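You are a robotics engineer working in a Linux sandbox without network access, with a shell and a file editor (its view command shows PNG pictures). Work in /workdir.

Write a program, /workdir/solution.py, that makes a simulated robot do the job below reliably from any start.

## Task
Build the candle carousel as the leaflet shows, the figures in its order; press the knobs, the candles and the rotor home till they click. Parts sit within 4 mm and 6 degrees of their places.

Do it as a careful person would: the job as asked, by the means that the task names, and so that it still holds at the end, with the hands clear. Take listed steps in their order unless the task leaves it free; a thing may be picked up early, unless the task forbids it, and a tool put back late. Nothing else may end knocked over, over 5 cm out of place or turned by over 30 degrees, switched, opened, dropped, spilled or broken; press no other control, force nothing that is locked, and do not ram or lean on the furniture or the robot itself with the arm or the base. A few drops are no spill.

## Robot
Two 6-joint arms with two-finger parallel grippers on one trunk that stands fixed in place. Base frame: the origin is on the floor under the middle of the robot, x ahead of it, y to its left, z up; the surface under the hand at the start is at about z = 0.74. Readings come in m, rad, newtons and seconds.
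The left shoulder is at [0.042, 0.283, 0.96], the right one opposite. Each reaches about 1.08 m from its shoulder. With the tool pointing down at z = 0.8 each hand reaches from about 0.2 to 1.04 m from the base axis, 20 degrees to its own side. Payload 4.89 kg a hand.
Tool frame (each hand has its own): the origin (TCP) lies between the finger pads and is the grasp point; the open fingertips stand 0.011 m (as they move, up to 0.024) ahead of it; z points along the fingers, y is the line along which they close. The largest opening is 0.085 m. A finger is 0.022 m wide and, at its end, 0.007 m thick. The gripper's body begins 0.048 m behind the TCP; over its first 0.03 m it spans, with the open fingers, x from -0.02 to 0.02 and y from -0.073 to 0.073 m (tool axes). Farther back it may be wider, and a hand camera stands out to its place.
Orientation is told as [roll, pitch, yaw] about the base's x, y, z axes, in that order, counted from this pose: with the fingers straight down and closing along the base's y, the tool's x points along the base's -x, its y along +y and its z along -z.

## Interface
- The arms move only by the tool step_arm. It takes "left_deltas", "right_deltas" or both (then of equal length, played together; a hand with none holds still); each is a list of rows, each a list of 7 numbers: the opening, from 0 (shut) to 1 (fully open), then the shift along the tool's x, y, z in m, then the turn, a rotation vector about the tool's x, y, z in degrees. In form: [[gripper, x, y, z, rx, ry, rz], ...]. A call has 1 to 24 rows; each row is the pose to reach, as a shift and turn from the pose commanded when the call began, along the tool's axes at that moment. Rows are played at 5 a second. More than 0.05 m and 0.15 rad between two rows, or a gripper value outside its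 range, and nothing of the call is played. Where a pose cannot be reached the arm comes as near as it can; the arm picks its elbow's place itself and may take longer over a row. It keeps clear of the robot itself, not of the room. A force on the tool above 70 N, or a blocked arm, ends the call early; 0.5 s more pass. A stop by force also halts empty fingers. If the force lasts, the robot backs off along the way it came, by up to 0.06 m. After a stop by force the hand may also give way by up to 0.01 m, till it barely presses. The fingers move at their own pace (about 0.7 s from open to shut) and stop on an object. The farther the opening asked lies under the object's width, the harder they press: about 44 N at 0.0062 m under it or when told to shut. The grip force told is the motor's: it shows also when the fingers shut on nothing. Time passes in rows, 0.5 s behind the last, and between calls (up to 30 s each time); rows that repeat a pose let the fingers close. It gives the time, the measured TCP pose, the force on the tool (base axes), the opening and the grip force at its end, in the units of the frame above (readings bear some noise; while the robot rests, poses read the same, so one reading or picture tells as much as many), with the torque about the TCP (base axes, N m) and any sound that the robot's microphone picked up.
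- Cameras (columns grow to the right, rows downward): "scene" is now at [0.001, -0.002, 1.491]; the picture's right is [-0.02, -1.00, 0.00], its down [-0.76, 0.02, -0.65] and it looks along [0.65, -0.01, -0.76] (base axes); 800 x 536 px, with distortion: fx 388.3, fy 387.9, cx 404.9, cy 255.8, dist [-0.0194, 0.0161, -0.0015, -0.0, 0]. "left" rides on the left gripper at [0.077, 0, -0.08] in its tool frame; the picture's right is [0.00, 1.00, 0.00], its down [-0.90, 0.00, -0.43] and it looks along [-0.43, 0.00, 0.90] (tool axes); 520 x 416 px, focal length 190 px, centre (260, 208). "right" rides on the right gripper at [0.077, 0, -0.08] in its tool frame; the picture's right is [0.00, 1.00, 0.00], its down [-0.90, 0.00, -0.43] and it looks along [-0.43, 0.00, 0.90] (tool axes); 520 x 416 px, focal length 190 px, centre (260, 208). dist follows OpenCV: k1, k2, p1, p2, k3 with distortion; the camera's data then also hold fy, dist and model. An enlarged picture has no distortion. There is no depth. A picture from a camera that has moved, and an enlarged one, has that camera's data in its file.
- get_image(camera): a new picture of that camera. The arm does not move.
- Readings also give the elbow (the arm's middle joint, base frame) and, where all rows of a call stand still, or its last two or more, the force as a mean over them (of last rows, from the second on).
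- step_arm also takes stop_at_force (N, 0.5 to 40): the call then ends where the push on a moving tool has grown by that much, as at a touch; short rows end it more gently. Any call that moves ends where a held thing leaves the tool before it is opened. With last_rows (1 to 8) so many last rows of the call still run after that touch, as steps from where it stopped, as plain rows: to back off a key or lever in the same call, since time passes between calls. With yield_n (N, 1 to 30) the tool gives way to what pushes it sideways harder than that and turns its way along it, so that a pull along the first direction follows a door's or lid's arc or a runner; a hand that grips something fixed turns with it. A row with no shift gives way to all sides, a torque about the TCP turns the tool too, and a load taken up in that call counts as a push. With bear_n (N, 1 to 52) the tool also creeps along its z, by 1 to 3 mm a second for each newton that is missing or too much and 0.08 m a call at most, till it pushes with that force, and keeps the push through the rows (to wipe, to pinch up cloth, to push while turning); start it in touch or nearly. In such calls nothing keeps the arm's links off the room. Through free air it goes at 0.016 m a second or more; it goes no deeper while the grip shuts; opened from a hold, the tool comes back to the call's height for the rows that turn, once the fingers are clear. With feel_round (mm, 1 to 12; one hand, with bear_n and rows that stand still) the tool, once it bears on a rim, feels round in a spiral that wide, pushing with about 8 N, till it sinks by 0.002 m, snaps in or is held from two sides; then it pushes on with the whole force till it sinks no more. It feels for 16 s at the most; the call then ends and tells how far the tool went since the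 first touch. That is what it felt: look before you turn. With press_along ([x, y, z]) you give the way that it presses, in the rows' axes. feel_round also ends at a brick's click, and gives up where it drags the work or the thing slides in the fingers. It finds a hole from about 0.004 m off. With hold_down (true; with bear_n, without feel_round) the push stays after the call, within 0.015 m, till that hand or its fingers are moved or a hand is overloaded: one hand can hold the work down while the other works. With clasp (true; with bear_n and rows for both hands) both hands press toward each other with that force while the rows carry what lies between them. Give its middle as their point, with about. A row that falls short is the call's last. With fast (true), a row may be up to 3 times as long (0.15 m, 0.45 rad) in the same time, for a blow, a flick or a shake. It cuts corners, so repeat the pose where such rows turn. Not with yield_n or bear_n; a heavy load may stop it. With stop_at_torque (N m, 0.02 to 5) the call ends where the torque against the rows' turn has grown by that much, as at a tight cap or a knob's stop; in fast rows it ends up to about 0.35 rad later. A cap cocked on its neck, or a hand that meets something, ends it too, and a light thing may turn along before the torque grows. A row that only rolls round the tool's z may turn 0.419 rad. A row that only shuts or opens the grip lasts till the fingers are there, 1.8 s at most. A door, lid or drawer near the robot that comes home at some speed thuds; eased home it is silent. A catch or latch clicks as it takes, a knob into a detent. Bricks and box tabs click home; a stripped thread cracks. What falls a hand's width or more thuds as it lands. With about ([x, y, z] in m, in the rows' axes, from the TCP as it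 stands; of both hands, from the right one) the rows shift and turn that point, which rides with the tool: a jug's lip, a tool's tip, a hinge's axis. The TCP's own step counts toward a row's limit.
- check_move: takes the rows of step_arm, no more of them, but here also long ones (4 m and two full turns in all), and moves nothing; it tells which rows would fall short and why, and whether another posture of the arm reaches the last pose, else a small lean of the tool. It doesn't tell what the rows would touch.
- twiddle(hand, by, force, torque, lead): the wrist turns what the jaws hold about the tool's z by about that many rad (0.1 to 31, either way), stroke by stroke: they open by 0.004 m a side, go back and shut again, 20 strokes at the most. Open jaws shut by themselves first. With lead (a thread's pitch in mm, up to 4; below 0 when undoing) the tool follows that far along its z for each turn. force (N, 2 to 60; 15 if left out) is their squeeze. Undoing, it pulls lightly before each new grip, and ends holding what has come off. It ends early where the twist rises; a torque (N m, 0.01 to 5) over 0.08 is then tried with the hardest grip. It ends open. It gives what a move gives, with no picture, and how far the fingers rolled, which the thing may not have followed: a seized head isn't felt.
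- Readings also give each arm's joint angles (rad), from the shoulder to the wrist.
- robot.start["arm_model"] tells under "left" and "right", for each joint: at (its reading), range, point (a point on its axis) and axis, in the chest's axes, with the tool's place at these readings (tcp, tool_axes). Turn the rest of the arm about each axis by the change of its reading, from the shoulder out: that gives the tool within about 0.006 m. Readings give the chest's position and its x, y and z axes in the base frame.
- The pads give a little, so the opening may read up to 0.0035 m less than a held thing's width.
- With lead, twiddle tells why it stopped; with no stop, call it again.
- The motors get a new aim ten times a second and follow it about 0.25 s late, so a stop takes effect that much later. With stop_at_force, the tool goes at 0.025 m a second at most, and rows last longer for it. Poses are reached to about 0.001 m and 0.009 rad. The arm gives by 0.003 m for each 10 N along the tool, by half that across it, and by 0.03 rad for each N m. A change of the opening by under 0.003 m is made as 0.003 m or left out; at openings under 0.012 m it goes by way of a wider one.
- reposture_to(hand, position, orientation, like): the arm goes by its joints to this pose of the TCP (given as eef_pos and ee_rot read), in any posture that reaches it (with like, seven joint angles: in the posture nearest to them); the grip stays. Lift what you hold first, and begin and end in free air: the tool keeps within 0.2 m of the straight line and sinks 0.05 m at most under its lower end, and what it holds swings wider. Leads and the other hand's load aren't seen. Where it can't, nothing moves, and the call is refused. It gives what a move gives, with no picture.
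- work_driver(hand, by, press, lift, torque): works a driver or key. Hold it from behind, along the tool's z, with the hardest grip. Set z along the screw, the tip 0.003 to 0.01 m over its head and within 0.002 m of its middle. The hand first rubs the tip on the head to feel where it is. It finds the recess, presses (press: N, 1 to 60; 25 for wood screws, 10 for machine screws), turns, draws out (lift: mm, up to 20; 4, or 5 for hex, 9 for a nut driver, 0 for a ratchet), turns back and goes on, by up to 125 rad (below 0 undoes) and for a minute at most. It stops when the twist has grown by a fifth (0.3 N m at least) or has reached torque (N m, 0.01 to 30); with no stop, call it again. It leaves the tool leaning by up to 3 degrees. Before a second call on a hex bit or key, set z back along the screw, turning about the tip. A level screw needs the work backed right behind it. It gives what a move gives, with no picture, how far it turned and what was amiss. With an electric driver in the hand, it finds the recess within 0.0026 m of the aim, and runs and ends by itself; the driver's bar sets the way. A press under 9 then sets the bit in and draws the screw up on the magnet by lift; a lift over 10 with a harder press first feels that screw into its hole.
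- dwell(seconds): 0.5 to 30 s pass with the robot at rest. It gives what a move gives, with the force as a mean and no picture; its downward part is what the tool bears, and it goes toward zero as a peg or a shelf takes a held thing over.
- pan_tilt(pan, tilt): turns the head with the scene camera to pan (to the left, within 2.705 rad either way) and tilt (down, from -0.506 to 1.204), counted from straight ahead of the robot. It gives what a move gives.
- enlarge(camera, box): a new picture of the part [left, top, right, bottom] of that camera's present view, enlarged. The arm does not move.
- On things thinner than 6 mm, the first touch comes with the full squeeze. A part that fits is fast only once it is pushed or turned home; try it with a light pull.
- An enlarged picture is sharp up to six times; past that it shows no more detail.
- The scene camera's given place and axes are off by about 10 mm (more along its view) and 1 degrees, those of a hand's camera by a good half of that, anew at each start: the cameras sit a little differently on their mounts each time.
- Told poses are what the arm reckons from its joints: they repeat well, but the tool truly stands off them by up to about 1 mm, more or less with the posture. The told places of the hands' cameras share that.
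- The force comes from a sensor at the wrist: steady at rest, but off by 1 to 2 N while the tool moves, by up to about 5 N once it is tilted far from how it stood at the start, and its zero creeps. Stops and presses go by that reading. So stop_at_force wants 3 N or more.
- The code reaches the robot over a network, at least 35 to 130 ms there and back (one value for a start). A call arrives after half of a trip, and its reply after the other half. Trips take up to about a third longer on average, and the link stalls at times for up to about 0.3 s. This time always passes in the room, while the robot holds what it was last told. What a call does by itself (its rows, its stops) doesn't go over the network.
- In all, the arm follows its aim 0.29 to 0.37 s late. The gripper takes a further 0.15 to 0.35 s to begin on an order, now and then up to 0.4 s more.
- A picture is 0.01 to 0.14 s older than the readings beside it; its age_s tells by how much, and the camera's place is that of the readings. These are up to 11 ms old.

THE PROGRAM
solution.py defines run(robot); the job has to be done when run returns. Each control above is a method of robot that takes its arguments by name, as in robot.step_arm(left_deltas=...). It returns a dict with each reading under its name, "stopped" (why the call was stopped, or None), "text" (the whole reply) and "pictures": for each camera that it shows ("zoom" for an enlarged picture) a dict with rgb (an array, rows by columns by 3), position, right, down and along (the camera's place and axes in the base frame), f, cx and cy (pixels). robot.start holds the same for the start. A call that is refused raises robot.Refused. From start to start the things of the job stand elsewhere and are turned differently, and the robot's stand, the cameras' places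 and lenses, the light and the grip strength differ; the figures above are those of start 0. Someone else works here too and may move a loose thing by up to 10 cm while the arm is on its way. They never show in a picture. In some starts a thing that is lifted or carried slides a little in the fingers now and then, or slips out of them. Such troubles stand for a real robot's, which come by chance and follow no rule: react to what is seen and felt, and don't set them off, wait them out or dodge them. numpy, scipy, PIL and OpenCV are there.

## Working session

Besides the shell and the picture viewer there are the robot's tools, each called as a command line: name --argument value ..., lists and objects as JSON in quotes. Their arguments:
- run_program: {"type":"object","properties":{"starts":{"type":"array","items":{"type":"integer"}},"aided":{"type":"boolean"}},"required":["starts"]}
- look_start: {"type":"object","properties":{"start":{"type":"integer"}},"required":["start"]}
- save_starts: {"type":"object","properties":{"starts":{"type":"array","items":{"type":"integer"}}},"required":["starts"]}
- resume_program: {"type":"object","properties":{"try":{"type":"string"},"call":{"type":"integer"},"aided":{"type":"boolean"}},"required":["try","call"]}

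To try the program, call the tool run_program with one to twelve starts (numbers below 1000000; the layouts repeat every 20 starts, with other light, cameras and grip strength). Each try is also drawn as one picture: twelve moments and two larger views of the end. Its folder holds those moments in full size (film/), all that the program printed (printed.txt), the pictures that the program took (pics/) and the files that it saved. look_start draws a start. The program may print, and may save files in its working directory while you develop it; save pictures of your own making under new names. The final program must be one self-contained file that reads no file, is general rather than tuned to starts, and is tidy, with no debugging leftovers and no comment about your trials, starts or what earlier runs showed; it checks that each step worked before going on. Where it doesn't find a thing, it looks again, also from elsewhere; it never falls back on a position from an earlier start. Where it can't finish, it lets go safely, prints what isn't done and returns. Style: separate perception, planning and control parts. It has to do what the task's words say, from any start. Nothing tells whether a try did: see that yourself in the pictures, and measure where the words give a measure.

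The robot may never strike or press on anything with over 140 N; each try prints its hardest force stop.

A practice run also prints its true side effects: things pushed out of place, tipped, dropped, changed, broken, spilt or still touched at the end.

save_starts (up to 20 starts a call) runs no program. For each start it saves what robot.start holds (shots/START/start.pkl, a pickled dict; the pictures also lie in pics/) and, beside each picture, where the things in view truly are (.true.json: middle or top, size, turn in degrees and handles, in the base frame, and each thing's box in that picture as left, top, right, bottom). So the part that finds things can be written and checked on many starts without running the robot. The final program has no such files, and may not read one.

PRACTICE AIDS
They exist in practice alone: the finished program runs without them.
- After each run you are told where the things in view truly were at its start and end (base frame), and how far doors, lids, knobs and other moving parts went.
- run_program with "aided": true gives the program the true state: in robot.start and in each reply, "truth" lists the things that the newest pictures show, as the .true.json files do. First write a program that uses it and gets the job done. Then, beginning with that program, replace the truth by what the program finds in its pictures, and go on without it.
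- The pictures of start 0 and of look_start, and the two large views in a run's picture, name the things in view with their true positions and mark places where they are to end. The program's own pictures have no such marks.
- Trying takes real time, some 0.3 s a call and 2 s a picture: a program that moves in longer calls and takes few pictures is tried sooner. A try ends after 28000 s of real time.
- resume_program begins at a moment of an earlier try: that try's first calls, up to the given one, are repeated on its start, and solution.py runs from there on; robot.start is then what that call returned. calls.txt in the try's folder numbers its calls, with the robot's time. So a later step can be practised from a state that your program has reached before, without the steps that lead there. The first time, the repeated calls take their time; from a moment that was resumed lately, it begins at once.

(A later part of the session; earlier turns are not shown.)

run_program --starts '[91,92,93,94,95,96,97,98]'

```text
start 91: the program ran to its end; ended at 2110 s after 1497 calls; force stops 0; side effects: py post1 is still touched; picture: runs/047_start91/film.png
truly, at the start (base frame, m): carousel base middle [0.593, -0.048, 0.756], turned 171.0 degrees; spindle bearing middle [0.431, -0.224, 0.749], turned 107.0 degrees; carousel spindle middle [0.729, -0.359, 0.832], turned 92.0 degrees; carousel turntable middle [0.61, 0.231, 0.752], turned -180.0 degrees; wooden fir middle [0.876, -0.338, 0.766], turned -90.0 degrees; wooden snowman middle [0.762, -0.051, 0.763], turned -74.0 degrees; wooden gnome middle [0.586, -0.309, 0.766], turned 139.0 degrees; carousel post middle [0.727, -0.291, 0.819], turned 92.0 degrees; carousel post middle [0.731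, -0.428, 0.819], turned 92.0 degrees; carousel crossbar middle [0.83, -0.098, 0.745], turned 89.0 degrees; post knob middle [0.612, -0.254, 0.749], turned -14.0 degrees; post knob middle [0.479, -0.409, 0.749], turned -7.0 degrees; carousel rotor middle [0.76, 0.202, 0.761], turned -179.0 degrees; carousel candle middle [0.675, -0.292, 0.778], turned 92.0 degrees; carousel candle middle [0.676, -0.338, 0.778], turned 92.0 degrees; carousel candle middle [0.678, -0.384, 0.778], turned 92.0 degrees
truly, at the end (base frame, m): carousel base middle [0.576, -0.04, 0.756], turned -176.0 degrees; spindle bearing middle [0.576, -0.039, 0.767], turned 109.0 degrees; carousel spindle middle [0.662, -0.001, 0.779], turned -6.0 degrees; carousel turntable middle [0.62, -0.027, 0.801], turned 105.0 degrees; wooden fir middle [0.561, -0.124, 0.768], turned 69.0 degrees; wooden snowman middle [0.478, -0.09, 0.75], turned 45.0 degrees; wooden gnome middle [0.565, -0.258, 0.749], turned -162.0 degrees; carousel post middle [0.502, -0.046, 0.832], turned 116.0 degrees; carousel post middle [0.649, -0.032, 0.862], turned 34.0 degrees; carousel crossbar middle [0.608, 0.03, 0.917], turned -55.0 degrees; post knob middle [0.316, -0.056, 0.749], turned -165.0 degrees; post knob middle [0.65, -0.032, 0.936], turned -49.0 degrees; carousel rotor middle [0.76, 0.202, 0.761], turned -179.0 degrees; carousel candle middle [0.676, -0.292, 0.778], turned 92.0 degrees; carousel candle middle [0.677, -0.338, 0.778], turned 92.0 degrees; carousel candle middle [0.679, -0.384, 0.778], turned 92.0 degrees
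id in the fingers.
Trouble: the knob slid in the fingers.
Trouble: the fingers missed the knob.
Trouble: the knob slid in the fingers.
Trouble: the knob slid in the fingers.
Trouble: the knob slid in the fingers.
[1242]   NOT HOME knob [ -3.7  -0.6  11.8  -0.3  -0.5 149.9]
Trouble: the knob is not home.
[1252]   NOT HOME knob [ -4.6  -2.6  -2.9  -0.5  -0.9 149.9]
Trouble: the knob slid in the fingers.
Trouble: the arm did not arrive.
Trouble: the arm did not arrive.
Trouble: the knob slipped out of the fingers.
[1478]  recovered; loose: WANTED ['knob']
Trouble: the post slid in the fingers.
END t=2110 open ['post', 'crossbar', 'knob', 'knob', 'candle', 'candle', 'candle', 'candle', 'rotor']

real 2439 s, cpu 213, calls 1497, pics 509

start 92: the program ran to its end; ended at 1140 s after 853 calls; force stops 0; side effects: none; picture: runs/047_start92/film.png
truly, at the start (base frame, m): carousel base middle [0.713, -0.038, 0.756], turned -94.0 degrees; spindle bearing middle [0.566, -0.259, 0.749], turned -70.0 degrees; carousel spindle middle [0.859, -0.315, 0.832], turned 85.0 degrees; carousel turntable middle [0.506, 0.157, 0.752], turned 177.0 degrees; wooden fir middle [0.673, -0.216, 0.766], turned -10.0 degrees; wooden snowman middle [0.555, -0.146, 0.763], turned 116.0 degrees; wooden gnome middle [0.512, -0.013, 0.766], turned 38.0 degrees; carousel post middle [0.865, -0.246, 0.819], turned 85.0 degrees; carousel post middle [0.853, -0.383, 0.819], turned 85.0 degrees; carousel crossbar middle [0.86, -0.025, 0.745], turned 84.0 degrees; post knob middle [0.622, -0.381, 0.749], turned -67.0 degrees; post knob middle [0.486, -0.191, 0.749], turned -86.0 degrees; carousel rotor middle [0.714, 0.256, 0.761], turned 98.0 degrees; carousel candle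 middle [0.813, -0.241, 0.778], turned 85.0 degrees; carousel candle middle [0.809, -0.287, 0.778], turned 85.0 degrees; carousel candle middle [0.805, -0.333, 0.778], turned 85.0 degrees
truly, at the end (base frame, m): carousel base middle [0.714, -0.038, 0.756], turned -94.0 degrees; carousel spindle middle [0.713, -0.038, 0.85], turned 86.0 degrees; carousel turntable middle [0.714, -0.038, 0.796], turned 144.0 degrees; wooden fir middle [0.729, -0.072, 0.817], turned 47.0 degrees; wooden snowman middle [0.735, -0.009, 0.815], turned 112.0 degrees; wooden gnome middle [0.678, -0.035, 0.816], turned 18.0 degrees; carousel post middle [0.709, -0.112, 0.832], turned 86.0 degrees; carousel post middle [0.719, 0.036, 0.832], turned 86.0 degrees; carousel crossbar middle [0.714, -0.039, 0.888], turned 86.0 degrees; post knob middle [0.709, -0.112, 0.906], turned 144.0 degrees; post knob middle [0.719, 0.036, 0.906], turned 176.0 degrees; carousel rotor middle [0.712, -0.038, 0.947], turned 86.0 degrees; carousel candle middle [0.78, 0.01, 0.791], turned 101.0 degrees; carousel candle middle [0.773, -0.095, 0.791], turned 86.0 degrees; carousel candle middle [0.647, -0.086, 0.791], turned 131.0 degrees; carousel candle middle [0.655, 0.019, 0.791], turned 176.0 degrees
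Trouble: the candle slid in the fingers.
[841]   RIGHTED rotor
END t=1140 open []

real 1278 s, cpu 109, calls 853, pics 322

start 93: the program ran to its end; ended at 1502 s after 1011 calls; force stops 0; side effects: none; picture: runs/047_start93/film.png
truly, at the start (base frame, m): carousel base middle [0.663, 0.076, 0.756], turned -89.0 degrees; spindle bearing middle [0.502, -0.182, 0.749], turned -169.0 degrees; carousel spindle middle [0.784, -0.142, 0.832], turned 94.0 degrees; carousel turntable middle [0.458, 0.242, 0.752], turned 127.0 degrees; wooden fir middle [0.598, -0.167, 0.766], turned -119.0 degrees; wooden snowman middle [0.774, -0.271, 0.763], turned 129.0 degrees; wooden gnome middle [0.917, -0.257, 0.766], turned 73.0 degrees; carousel post middle [0.78, -0.073, 0.819], turned 94.0 degrees; carousel post middle [0.789, -0.211, 0.819], turned 94.0 degrees; carousel crossbar middle [0.493, -0.014, 0.745], turned 76.0 degrees; post knob middle [0.923, -0.203, 0.749], turned 144.0 degrees; post knob middle [0.596, -0.106, 0.749], turned 115.0 degrees; carousel rotor middle [0.706, 0.35, 0.761], turned 91.0 degrees; carousel candle middle [0.728, -0.077, 0.778], turned 94.0 degrees; carousel candle middle [0.731, -0.123, 0.778], turned 94.0 degrees; carousel candle middle [0.734, -0.169, 0.778], turned 94.0 degrees
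truly, at the end (base frame, m): carousel base middle [0.663, 0.076, 0.756], turned -89.0 degrees; carousel spindle middle [0.663, 0.077, 0.85], turned 85.0 degrees; carousel turntable middle [0.662, 0.077, 0.796], turned 33.0 degrees; wooden fir middle [0.682, 0.047, 0.817], turned -74.0 degrees; wooden snowman middle [0.678, 0.109, 0.814], turned -100.0 degrees; wooden gnome middle [0.626, 0.075, 0.817], turned -7.0 degrees; carousel post middle [0.664, 0.003, 0.832], turned 90.0 degrees; carousel post middle [0.663, 0.15, 0.832], turned 91.0 degrees; carousel crossbar middle [0.664, 0.076, 0.888], turned 90.0 degrees; post knob middle [0.989, -0.164, 0.749], turned -137.0 degrees; post knob middle [0.663, 0.15, 0.906], turned -165.0 degrees; carousel rotor middle [0.706, 0.35, 0.761], turned 91.0 degrees; carousel candle middle [0.728, -0.077, 0.778], turned 94.0 degrees; carousel candle middle [0.731, -0.123, 0.778], turned 94.0 degrees; carousel candle middle [0.734, -0.169, 0.778], turned 94.0 degrees; carousel candle middle [0.737, -0.215, 0.778], turned 94.0 degrees
Trouble: there is no room to look.
Trouble: the spindle has keeled over.
Trouble: the knob has been moved.
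Trouble: there is no way to get at the knob.
Trouble: there is no way to get at the knob.
Trouble: there is no way to get at the knob.
Trouble: there is no way to get at the knob.
Trouble: there is no way to get at the knob.
Trouble: there is no way to get at the knob.
Trouble: there is no way to get at the knob.
Trouble: there is no way to get at the knob.
Trouble: there is no way to get at the knob.
Not done: knob, candle, candle, candle, candle, rotor.
END t=1502 open ['knob', 'candle', 'candle', 'candle', 'candle', 'rotor']

real 1401 s, cpu 169, calls 1011, pics 456

start 94: the program ran to its end; ended at 1354 s after 920 calls; force stops 1, the hardest at 70 N; side effects: none; picture: runs/047_start94/film.png
truly, at the start (base frame, m): carousel base middle [0.566, -0.091, 0.756], turned -20.0 degrees; spindle bearing middle [0.394, -0.377, 0.749], turned 154.0 degrees; carousel spindle middle [0.727, -0.341, 0.832], turned 88.0 degrees; carousel turntable middle [0.576, 0.201, 0.752], turned -77.0 degrees; wooden fir middle [0.784, -0.417, 0.766], turned -171.0 degrees; wooden snowman middle [0.541, -0.31, 0.763], turned 60.0 degrees; wooden gnome middle [0.461, -0.321, 0.766], turned -165.0 degrees; carousel post middle [0.729, -0.272, 0.819], turned 88.0 degrees; carousel post middle [0.724, -0.41, 0.819], turned 88.0 degrees; carousel crossbar middle [0.764, -0.067, 0.745], turned -91.0 degrees; post knob middle [0.856, -0.331, 0.749], turned 152.0 degrees; post knob middle [0.617, -0.274, 0.749], turned -102.0 degrees; carousel rotor middle [0.73, 0.135, 0.761], turned 90.0 degrees; carousel candle middle [0.677, -0.27, 0.778], turned 88.0 degrees; carousel candle middle [0.676, -0.316, 0.778], turned 88.0 degrees; carousel candle middle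 [0.674, -0.362, 0.778], turned 88.0 degrees
truly, at the end (base frame, m): carousel base middle [0.566, -0.091, 0.756], turned -20.0 degrees; carousel spindle middle [0.567, -0.092, 0.85], turned 83.0 degrees; carousel turntable middle [0.567, -0.09, 0.796], turned 140.0 degrees; wooden fir middle [0.579, -0.125, 0.816], turned -176.0 degrees; wooden snowman middle [0.591, -0.063, 0.815], turned 86.0 degrees; wooden gnome middle [0.532, -0.084, 0.817], turned -112.0 degrees; carousel post middle [0.497, -0.065, 0.832], turned 84.0 degrees; carousel post middle [0.636, -0.116, 0.832], turned 80.0 degrees; carousel crossbar middle [0.567, -0.091, 0.888], turned -20.0 degrees; post knob middle [0.497, -0.065, 0.906], turned 138.0 degrees; post knob middle [0.636, -0.116, 0.906], turned 67.0 degrees; carousel rotor middle [0.568, -0.093, 0.947], turned 70.0 degrees; carousel candle middle [0.594, -0.168, 0.791], turned 54.0 degrees; carousel candle middle [0.495, -0.132, 0.791], turned 85.0 degrees; carousel candle middle [0.539, -0.014, 0.791], turned 130.0 degrees; carousel candle middle [0.637, -0.05, 0.791], turned 130.0 degrees
[526]   TOP PRESS knob True
Trouble: the post is not where it was put.
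Trouble: the knob is not where it was.
[906]   RIGHTED rotor
END t=1354 open []

real 1397 s, cpu 143, calls 920, pics 349

start 95: the program ran to its end; ended at 1080 s after 832 calls; force stops 0; side effects: none; picture: runs/047_start95/film.png
truly, at the start (base frame, m): carousel base middle [0.615, 0.072, 0.756], turned -83.0 degrees; spindle bearing middle [0.412, -0.149, 0.749], turned 57.0 degrees; carousel spindle middle [0.72, -0.194, 0.832], turned 74.0 degrees; carousel turntable middle [0.422, 0.19, 0.752], turned 169.0 degrees; wooden fir middle [0.471, -0.024, 0.766], turned -31.0 degrees; wooden snowman middle [0.516, -0.145, 0.763], turned -135.0 degrees; wooden gnome middle [0.848, -0.218, 0.766], turned -38.0 degrees; carousel post middle [0.739, -0.127, 0.819], turned 74.0 degrees; carousel post middle [0.701, -0.26, 0.819], turned 74.0 degrees; carousel crossbar middle [0.761, 0.043, 0.745], turned -90.0 degrees; post knob middle [0.531, -0.071, 0.749], turned -152.0 degrees; post knob middle [0.426, -0.104, 0.749], turned -142.0 degrees; carousel rotor middle [0.68, 0.319, 0.761], turned 65.0 degrees; carousel candle middle [0.689, -0.113, 0.778], turned 74.0 degrees; carousel candle middle [0.676, -0.157, 0.778], turned 74.0 degrees; carousel candle middle [0.663, -0.201, 0.778], turned 74.0 degrees
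truly, at the end (base frame, m): carousel base middle [0.615, 0.072, 0.756], turned -83.0 degrees; spindle bearing middle [0.615, 0.072, 0.767], turned 79.0 degrees; carousel spindle middle [0.614, 0.071, 0.85], turned 78.0 degrees; carousel turntable middle [0.614, 0.071, 0.796], turned 158.0 degrees; wooden fir middle [0.636, 0.042, 0.817], turned -9.0 degrees; wooden snowman middle [0.628, 0.104, 0.815], turned -144.0 degrees; wooden gnome middle [0.579, 0.066, 0.817], turned -88.0 degrees; carousel post middle [0.623, -0.001, 0.832], turned 66.0 degrees; carousel post middle [0.606, 0.145, 0.832], turned 81.0 degrees; carousel crossbar middle [0.615, 0.072, 0.888], turned -84.0 degrees; post knob middle [0.623, -0.001, 0.906], turned -174.0 degrees; post knob middle [0.606, 0.145, 0.906], turned 52.0 degrees; carousel rotor middle [0.614, 0.07, 0.947], turned -39.0 degrees; carousel candle middle [0.671, 0.132, 0.791], turned 82.0 degrees; carousel candle middle [0.683, 0.027, 0.791], turned 36.0 degrees; carousel candle middle [0.558, 0.012, 0.791], turned 65.0 degrees
Trouble: the rotor slid in the fingers.
Trouble: the rotor slid in the fingers.
END t=1080 open []

real 1261 s, cpu 115, calls 832, pics 313

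start 96: the program ran to its end; ended at 1084 s after 803 calls; force stops 0; side effects: none; picture: runs/047_start96/film.png
truly, at the start (base frame, m): carousel base middle [0.629, -0.038, 0.756], turned -4.0 degrees; spindle bearing middle [0.847, -0.389, 0.749], turned 171.0 degrees; carousel spindle middle [0.738, -0.258, 0.832], turned 103.0 degrees; carousel turntable middle [0.449, 0.181, 0.752], turned 43.0 degrees; wooden fir middle [0.449, -0.292, 0.766], turned -22.0 degrees; wooden snowman middle [0.594, -0.27, 0.763], turned 47.0 degrees; wooden gnome middle [0.436, -0.125, 0.766], turned 104.0 degrees; carousel post middle [0.722, -0.191, 0.819], turned 103.0 degrees; carousel post middle [0.754, -0.326, 0.819], turned 103.0 degrees; carousel crossbar middle [0.784, -0.049, 0.745], turned 92.0 degrees; post knob middle [0.5, -0.294, 0.749], turned -117.0 degrees; post knob middle [0.484, -0.079, 0.749], turned -33.0 degrees; carousel rotor middle [0.65, 0.191, 0.761], turned 121.0 degrees; carousel candle middle [0.672, -0.203, 0.778], turned 103.0 degrees; carousel candle middle [0.682, -0.248, 0.778], turned 103.0 degrees; carousel candle middle [0.693, -0.293, 0.778], turned 103.0 degrees
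truly, at the end (base frame, m): carousel base middle [0.629, -0.038, 0.756], turned -4.0 degrees; carousel spindle middle [0.628, -0.038, 0.85], turned 103.0 degrees; carousel turntable middle [0.629, -0.038, 0.796], turned 29.0 degrees; wooden fir middle [0.646, -0.07, 0.817], turned -11.0 degrees; wooden snowman middle [0.648, -0.007, 0.815], turned 14.0 degrees; wooden gnome middle [0.593, -0.037, 0.816], turned 102.0 degrees; carousel post middle [0.555, -0.033, 0.832], turned 101.0 degrees; carousel post middle [0.703, -0.043, 0.832], turned 101.0 degrees; carousel crossbar middle [0.629, -0.037, 0.888], turned -4.0 degrees; post knob middle [0.703, -0.043, 0.906], turned -49.0 degrees; post knob middle [0.555, -0.033, 0.906], turned 85.0 degrees; carousel rotor middle [0.626, -0.039, 0.947], turned 131.0 degrees; carousel candle middle [0.678, -0.104, 0.791], turned 87.0 degrees; carousel candle middle [0.572, -0.097, 0.791], turned 101.0 degrees; carousel candle middle [0.58, 0.028, 0.791], turned 131.0 degrees; carousel candle middle [0.686, 0.021, 0.791], turned 101.0 degrees
[791]   RIGHTED rotor
END t=1084 open []

real 1243 s, cpu 117, calls 803, pics 301

start 97: the program ran to its end; ended at 1089 s after 814 calls; force stops 0; side effects: none; picture: runs/047_start97/film.png
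truly, at the start (base frame, m): carousel base middle [0.699, -0.046, 0.756], turned -90.0 degrees; spindle bearing middle [0.563, -0.163, 0.749], turned 145.0 degrees; carousel spindle middle [0.873, -0.284, 0.832], turned 94.0 degrees; carousel turntable middle [0.565, 0.178, 0.752], turned 73.0 degrees; wooden fir middle [0.736, -0.343, 0.766], turned -65.0 degrees; wooden snowman middle [0.721, -0.271, 0.763], turned 76.0 degrees; wooden gnome middle [0.945, -0.331, 0.766], turned 16.0 degrees; carousel post middle [0.868, -0.215, 0.819], turned 94.0 degrees; carousel post middle [0.878, -0.353, 0.819], turned 94.0 degrees; carousel crossbar middle [0.862, -0.028, 0.745], turned -70.0 degrees; post knob middle [0.532, 0.002, 0.749], turned -52.0 degrees; post knob middle [0.623, -0.243, 0.749], turned 165.0 degrees; carousel rotor middle [0.728, 0.261, 0.761], turned -92.0 degrees; carousel candle middle [0.816, -0.219, 0.778], turned 94.0 degrees; carousel candle middle [0.82, -0.265, 0.778], turned 94.0 degrees; carousel candle middle [0.823, -0.311, 0.778], turned 94.0 degrees
truly, at the end (base frame, m): carousel base middle [0.699, -0.046, 0.756], turned -90.0 degrees; spindle bearing middle [0.699, -0.046, 0.767], turned 146.0 degrees; carousel spindle middle [0.699, -0.046, 0.85], turned 89.0 degrees; carousel turntable middle [0.7, -0.047, 0.796], turned 26.0 degrees; wooden fir middle [0.715, -0.079, 0.817], turned 54.0 degrees; wooden snowman middle [0.72, -0.017, 0.814], turned 75.0 degrees; wooden gnome middle [0.663, -0.044, 0.817], turned 74.0 degrees; carousel post middle [0.699, -0.12, 0.832], turned 90.0 degrees; carousel post middle [0.699, 0.028, 0.832], turned 90.0 degrees; carousel crossbar middle [0.699, -0.047, 0.888], turned -90.0 degrees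; post knob middle [0.699, 0.028, 0.906], turned 180.0 degrees; post knob middle [0.699, -0.12, 0.906], turned -60.0 degrees; carousel rotor middle [0.699, -0.045, 0.947], turned -90.0 degrees; carousel candle middle [0.762, 0.007, 0.791], turned 120.0 degrees; carousel candle middle [0.762, -0.099, 0.791], turned 103.0 degrees; carousel candle middle [0.636, -0.098, 0.791], turned 14.0 degrees
[803]   RIGHTED rotor
END t=1089 open []

real 1245 s, cpu 113, calls 814, pics 301

start 98: the program ran to its end; ended at 1288 s after 889 calls; force stops 0; side effects: none; picture: runs/047_start98/film.png
truly, at the start (base frame, m): carousel base middle [0.604, 0.074, 0.756], turned -90.0 degrees; spindle bearing middle [0.581, -0.173, 0.749], turned -145.0 degrees; carousel spindle middle [0.763, -0.162, 0.832], turned 79.0 degrees; carousel turntable middle [0.502, 0.283, 0.752], turned -96.0 degrees; wooden fir middle [0.392, -0.002, 0.766], turned 161.0 degrees; wooden snowman middle [0.487, -0.179, 0.763], turned -154.0 degrees; wooden gnome middle [0.517, -0.058, 0.766], turned 78.0 degrees; carousel post middle [0.776, -0.094, 0.819], turned 79.0 degrees; carousel post middle [0.75, -0.23, 0.819], turned 79.0 degrees; carousel crossbar middle [0.767, 0.097, 0.745], turned -90.0 degrees; post knob middle [0.434, -0.245, 0.749], turned -174.0 degrees; post knob middle [0.462, 0.034, 0.749], turned -148.0 degrees; carousel rotor middle [0.689, 0.297, 0.761], turned 76.0 degrees; carousel candle middle [0.725, -0.084, 0.778], turned 79.0 degrees; carousel candle middle [0.716, -0.129, 0.778], turned 79.0 degrees; carousel candle middle [0.707, -0.174, 0.778], turned 79.0 degrees
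truly, at the end (base frame, m): carousel base middle [0.604, 0.074, 0.756], turned -90.0 degrees; carousel spindle middle [0.604, 0.074, 0.85], turned 75.0 degrees; carousel turntable middle [0.605, 0.073, 0.796], turned -88.0 degrees; wooden fir middle [0.624, 0.042, 0.817], turned 55.0 degrees; wooden snowman middle [0.622, 0.104, 0.814], turned -153.0 degrees; wooden gnome middle [0.568, 0.072, 0.817], turned 142.0 degrees; carousel post middle [0.604, 0.0, 0.832], turned 75.0 degrees; carousel post middle [0.604, 0.148, 0.832], turned 75.0 degrees; carousel crossbar middle [0.605, 0.073, 0.888], turned -90.0 degrees; post knob middle [0.604, 0.0, 0.906], turned -45.0 degrees; post knob middle [0.604, 0.148, 0.906], turned 60.0 degrees; carousel rotor middle [0.603, 0.075, 0.947], turned 90.0 degrees; carousel candle middle [0.667, 0.126, 0.791], turned 103.0 degrees; carousel candle middle [0.666, 0.021, 0.791], turned 75.0 degrees; carousel candle middle [0.541, 0.021, 0.791], turned 1.0 degrees; carousel candle middle [0.541, 0.127, 0.791], turned 151.0 degrees
Trouble: the turntable slipped out of the fingers.
[877]   RIGHTED rotor
END t=1288 open []

real 1366 s, cpu 164, calls 889, pics 344
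```

```bash
cd /workdir; for s in 91 93 94; do echo == $s; grep "CONFIRM\|FORCED\|Trouble\| plan \|built \|UNDO\|NOT HOME\| ! \|OFF AXIS\|TOP" runs/047_start$s/full.txt | cut -c1-220; done
```

```text
== 91
[59]  plan bearing left pick -135/30/0 place -129/30/-0 cost 0.5 
[103]  built bearing [-0.4  0.6 -0. ] lean 0.2
[103]  plan spindle right pick 92/-0/0 place 96/0/0 cost 0.5 
[142]  built spindle [ 1.1 -1.3  0. ] lean 4.0
[142]  plan turntable right pick 135/35/0 place -20/39/-0 cost 1.2 
[194]  built turntable [-0.1  0.9  0. ] lean 2.1
[194]  plan gnome right pick -15/25/0 place -9/27/-1 cost 0.8 
[253]  built gnome [ 0.9 -0.4  0. ] lean 5.8
[253]  plan snowman right pick -90/35/0 place -115/33/6 cost 1.0 
[351]  built snowman [-0.1 -1.  -0. ] lean 4.9
[351]  plan fir right pick 105/35/0 place 111/30/-1 cost 2.0 
[413]  built fir [0.1 0.5 0. ] lean 4.3
[413]  plan post right pick -73/-0/0 place -54/-0/-0 cost 0.3 
[492]  built post [-0.2  0.1  0. ] lean 0.6
[492]  plan post right pick 32/-0/0 place 36/-0/0 cost 0.3 
[590]  built post [ 0.2 -0.2  0. ] lean 0.6
[590]  plan crossbar right pick -91/-0/4 place -9/-0/0 cost 1.3 
Trouble: the crossbar slid in the fingers.
Trouble: the crossbar does not go in.
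[877]  built crossbar [0.1 1.  0. ] lean 1.5
[877]  plan knob right pick -10/-20/0 place -84/70/0 cost 1.1 
Trouble: the knob slid in the fingers.
[914]  plan knob right pick -9/-20/0 place 126/70/-0 cost 1.1 
[918]  plan knob right pick -9/-20/0 place 126/70/-0 cost 1.0 
Trouble: the knob slid in the fingers.
[957]  plan knob right pick -9/-20/-0 place 50/70/-0 cost 1.0 
[961]  plan knob right pick -9/-19/0 place 50/70/-0 cost 1.0 
Trouble: the knob slid in the fingers.
[998]  plan knob right pick -10/-30/-8 place 148/60/-0 cost 2.2 
[1002]  plan knob right pick -10/-30/-8 place 148/60/-0 cost 2.3 
Trouble: the fingers missed the knob.
[1064]  plan knob right pick -10/0/0 place -15/-0/0 cost 1.3 STAGING
[1082]  plan knob right pick -15/-20/-0 place -85/70/0 cost 2.9 
Trouble: the knob slid in the fingers.
[1118]  plan knob right pick -15/-20/0 place 125/70/-0 cost 3.0 
[1122]  plan knob right pick -16/-20/0 place 125/70/-0 cost 3.0 
Trouble: the knob slid in the fingers.
[1161]  plan knob right pick -16/0/0 place -15/-0/0 cost 1.3 STAGING
[1165]  plan knob right pick -17/-0/0 place -15/-0/0 cost 1.3 STAGING
[1183]  plan knob right pick -15/-20/-0 place 51/70/-0 cost 3.0 
[1183]  plan knob right pick 170/-0/8 place -47/-90/-0 cost 2.6 
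Trouble: the knob slid in the fingers.
[1242]   NOT HOME knob [ -3.7  -0.6  11.8  -0.3  -0.5 149.9]
Trouble: the knob is not home.
[1252]   NOT HOME knob [ -4.6  -2.6  -2.9  -0.5  -0.9 149.9]
[1252]   UNDO knob
[1252]  plan knob right pick -15/0/0 place -15/-0/0 cost 1.3 STAGING
[1271]  plan knob left pick -15/-20/-8 place -137/70/0 cost 2.9 
[1277]  plan knob left pick -15/-20/-8 place -137/70/0 cost 2.6 
[1310]   ! heard: snap
[1319]  built knob [ 0.4 -0.4 -0. ] lean 0.4
[1319]  plan knob right pick 28/1/0 place 23/-0/0 cost 2.6 STAGING
[1326]  plan knob right pick 125/-0/-1 place 126/-0/0 cost 0.8 
Trouble: the knob slid in the fingers.
[1351]   ! heard: thud
Trouble: the arm did not arrive.
[1358]   ! heard: thud
Trouble: the arm did not arrive.
[1372]   ! heard: thud | stopped in row 12 (right hand): the held thing left the tool; the commanded pose is now the measured one
Trouble: the knob slipped out of the fingers.
[1407]   UNDO post
[1407]   UNDO knob
[1407]   UNDO crossbar
[1451]   CONFIRM crossbar 3 [754.  15. 753.] lean 99 q0.77 -> [([752.0, 16.0, 751.0], 99, 0.92)]
[1461]   CONFIRM post 3 [702. -62. 761.] lean 100 q0.60 -> [([702.0, -62.0, 762.0], 99, 0.77)]
[1471]   CONFIRM knob 4 [ 574. -275.  751.] lean 66 q0.78 -> []
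[1478]   CONFIRM knob 3 [773. -58. 749.] lean 90 q0.79 -> [([774.0, -58.0, 749.0], 99, 0.91)]
[1478]  plan post right pick 1/-29/8 place 130/70/0 cost 1.0 
Trouble: the post slid in the fingers.
== 93
[59]  plan bearing left pick -135/15/0 place -135/15/-0 cost 0.4 
[93]  built bearing [ 0.3 -0.2 -0. ] lean 0.1
[93]  plan spindle left pick -71/15/0 place -75/15/0 cost 0.3 
[128]  built spindle [-0.1  0.3 -0. ] lean 4.1
[128]  plan turntable left pick 82/35/0 place -8/39/0 cost 1.0 
[169]  built turntable [-0.3  0.3  0. ] lean 3.2
[169]  plan gnome right pick 90/25/0 place 15/27/-2 cost 2.1 
[229]  built gnome [ 0.6 -0.5 -0. ] lean 6.5
[229]  plan snowman right pick 135/25/0 place -90/25/7 cost 2.5 
Trouble: there is no room to look.
Trouble: the spindle has keeled over.
[347]  plan fir right pick 60/35/0 place 121/29/-4 cost 1.3 
[406]  built fir [ 0.2  0.4 -0. ] lean 4.8
[406]  plan post right pick 49/-0/0 place 46/0/0 cost 0.3 
[441]  built post [-0.1  0.   0. ] lean 0.1
[441]  plan post right pick -41/-0/0 place -45/-0/0 cost 0.3 
[476]  built post [ 0.3 -0.3  0. ] lean 0.1
[476]  plan crossbar right pick 76/-0/0 place 91/0/0 cost 0.4 
[528]  built crossbar [-0.  -0.6  0. ] lean 0.9
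[528]  plan knob right pick 116/-10/0 place 16/81/1 cost 1.0 
[561]   ! heard: snap
[570]  built knob [ 0.3 -1.   0. ] lean 1.5
[570]  plan knob right pick 139/-0/-8 place 135/-0/0 cost 2.5 STAGING
Trouble: the knob has been moved.
[633]   CONFIRM knob 1 [ 989. -164.  749.] lean 78 q0.89 -> [([991.0, -164.0, 747.0], 91, 1.0)]
Trouble: there is no way to get at the knob.
Trouble: there is no way to get at the knob.
Trouble: there is no way to get at the knob.
Trouble: there is no way to get at the knob.
Trouble: there is no way to get at the knob.
Trouble: there is no way to get at the knob.
Trouble: there is no way to get at the knob.
Trouble: there is no way to get at the knob.
Trouble: there is no way to get at the knob.
== 94
[59]  plan bearing right pick -135/15/0 place -125/15/0 cost 0.7 
[103]  built bearing [ 0.5 -0.3  0. ] lean 0.3
[103]  plan spindle right pick 88/-0/0 place 85/-0/-0 cost 0.2 
[140]  built spindle [-0.3  0.3  0. ] lean 4.4
[140]  plan turntable right pick 133/35/0 place -9/39/-1 cost 1.2 
[183]  built turntable [-0.   0.5  0. ] lean 1.2
[183]  plan gnome right pick -75/35/0 place -20/36/-1 cost 1.0 
[240]  built gnome [0.  0.3 0. ] lean 7.3
[240]  plan snowman right pick -135/35/0 place -110/34/8 cost 1.1 
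[298]  built snowman [ 0.  -0.2  0. ] lean 5.5
[298]  plan fir right pick 120/35/0 place 115/29/-1 cost 1.1 
[356]  built fir [-0.4  0.4  0. ] lean 4.5
[356]  plan post right pick 28/-0/0 place 25/0/-0 cost 0.3 
[391]  built post [-0.1  0.4  0. ] lean 0.5
[391]  plan post right pick 118/-0/0 place 115/-0/-0 cost 0.3 
[425]  built post [ 0.3  0.1 -0. ] lean 0.3
[425]  plan crossbar right pick -91/-0/0 place -20/0/0 cost 0.5 
[477]  built crossbar [0.3 0.5 0. ] lean 0.4
[477]  plan knob right pick -131/-30/0 place -95/60/1 cost 1.0 
[525]   ! heard: snap | stopped in row 2 (right hand): the force on the tool passed its limit at 70 N (the readings are from after the stop); the commanded pose is now the measured one
[526]   TOP PRESS knob True
Trouble: the post is not where it was put.
[543]  plan knob right pick 77/15/0 place 60/-0/0 cost 2.1 STAGING
Trouble: the knob is not where it was.
[620]   CONFIRM knob 3 [ 795. -354.  748.] lean 89 q0.93 -> [([795.0, -355.0, 749.0], 88, 0.87)]
[620]  plan knob right pick 11/-2/0 place 63/-88/0 cost 1.1 
[652]   ! heard: snap
[661]  built knob [ 0.1 -0.   0. ] lean 1.7
[661]  plan candle right pick -167/15/0 place -125/15/0 cost 0.7 
[695]   ! heard: snap
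[704]  built candle [0.2 0.5 0. ] lean 0.1
[704]  plan candle right pick -137/15/0 place -95/15/0 cost 0.6 
[739]   ! heard: snap
[748]  built candle [ 0.1 -0.2  0. ] lean 0.4
[748]  plan candle right pick 43/30/0 place 39/30/-0 cost 0.5 
[781]   ! heard: snap
[790]  built candle [0.4 0.3 0. ] lean 0.1
[790]  plan candle right pick 133/15/0 place 100/15/-0 cost 0.4 
[822]   ! heard: snap
[831]  built candle [0.1 0.1 0. ] lean 0.2
[831]  plan rotor right pick 0/-0/0 place -20/1/1 cost 0.3 
[876]   ! heard: snap
[885]  built rotor [ 0.6 -0.1  0. ] lean 0.6
[896]   OFF AXIS 3.5 [2.3 2.6] bar [0.4 0.6]
[918]   OFF AXIS 3.0 [ 2.4 -1.7] bar [0.6 0.2]
[918]   OFF AXIS 3.0 [ 2.4 -1.7] bar [0.6 0.2]
[918]   OFF AXIS 3.0 [ 2.4 -1.7] bar [0.6 0.2]
[918]   OFF AXIS 3.0 [ 2.4 -1.7] bar [0.6 0.2]
[918]   OFF AXIS 3.0 [ 2.4 -1.7] bar [0.6 0.2]
[920]   OFF AXIS 3.0 [ 2.4 -1.7] bar [0.6 0.2]
```

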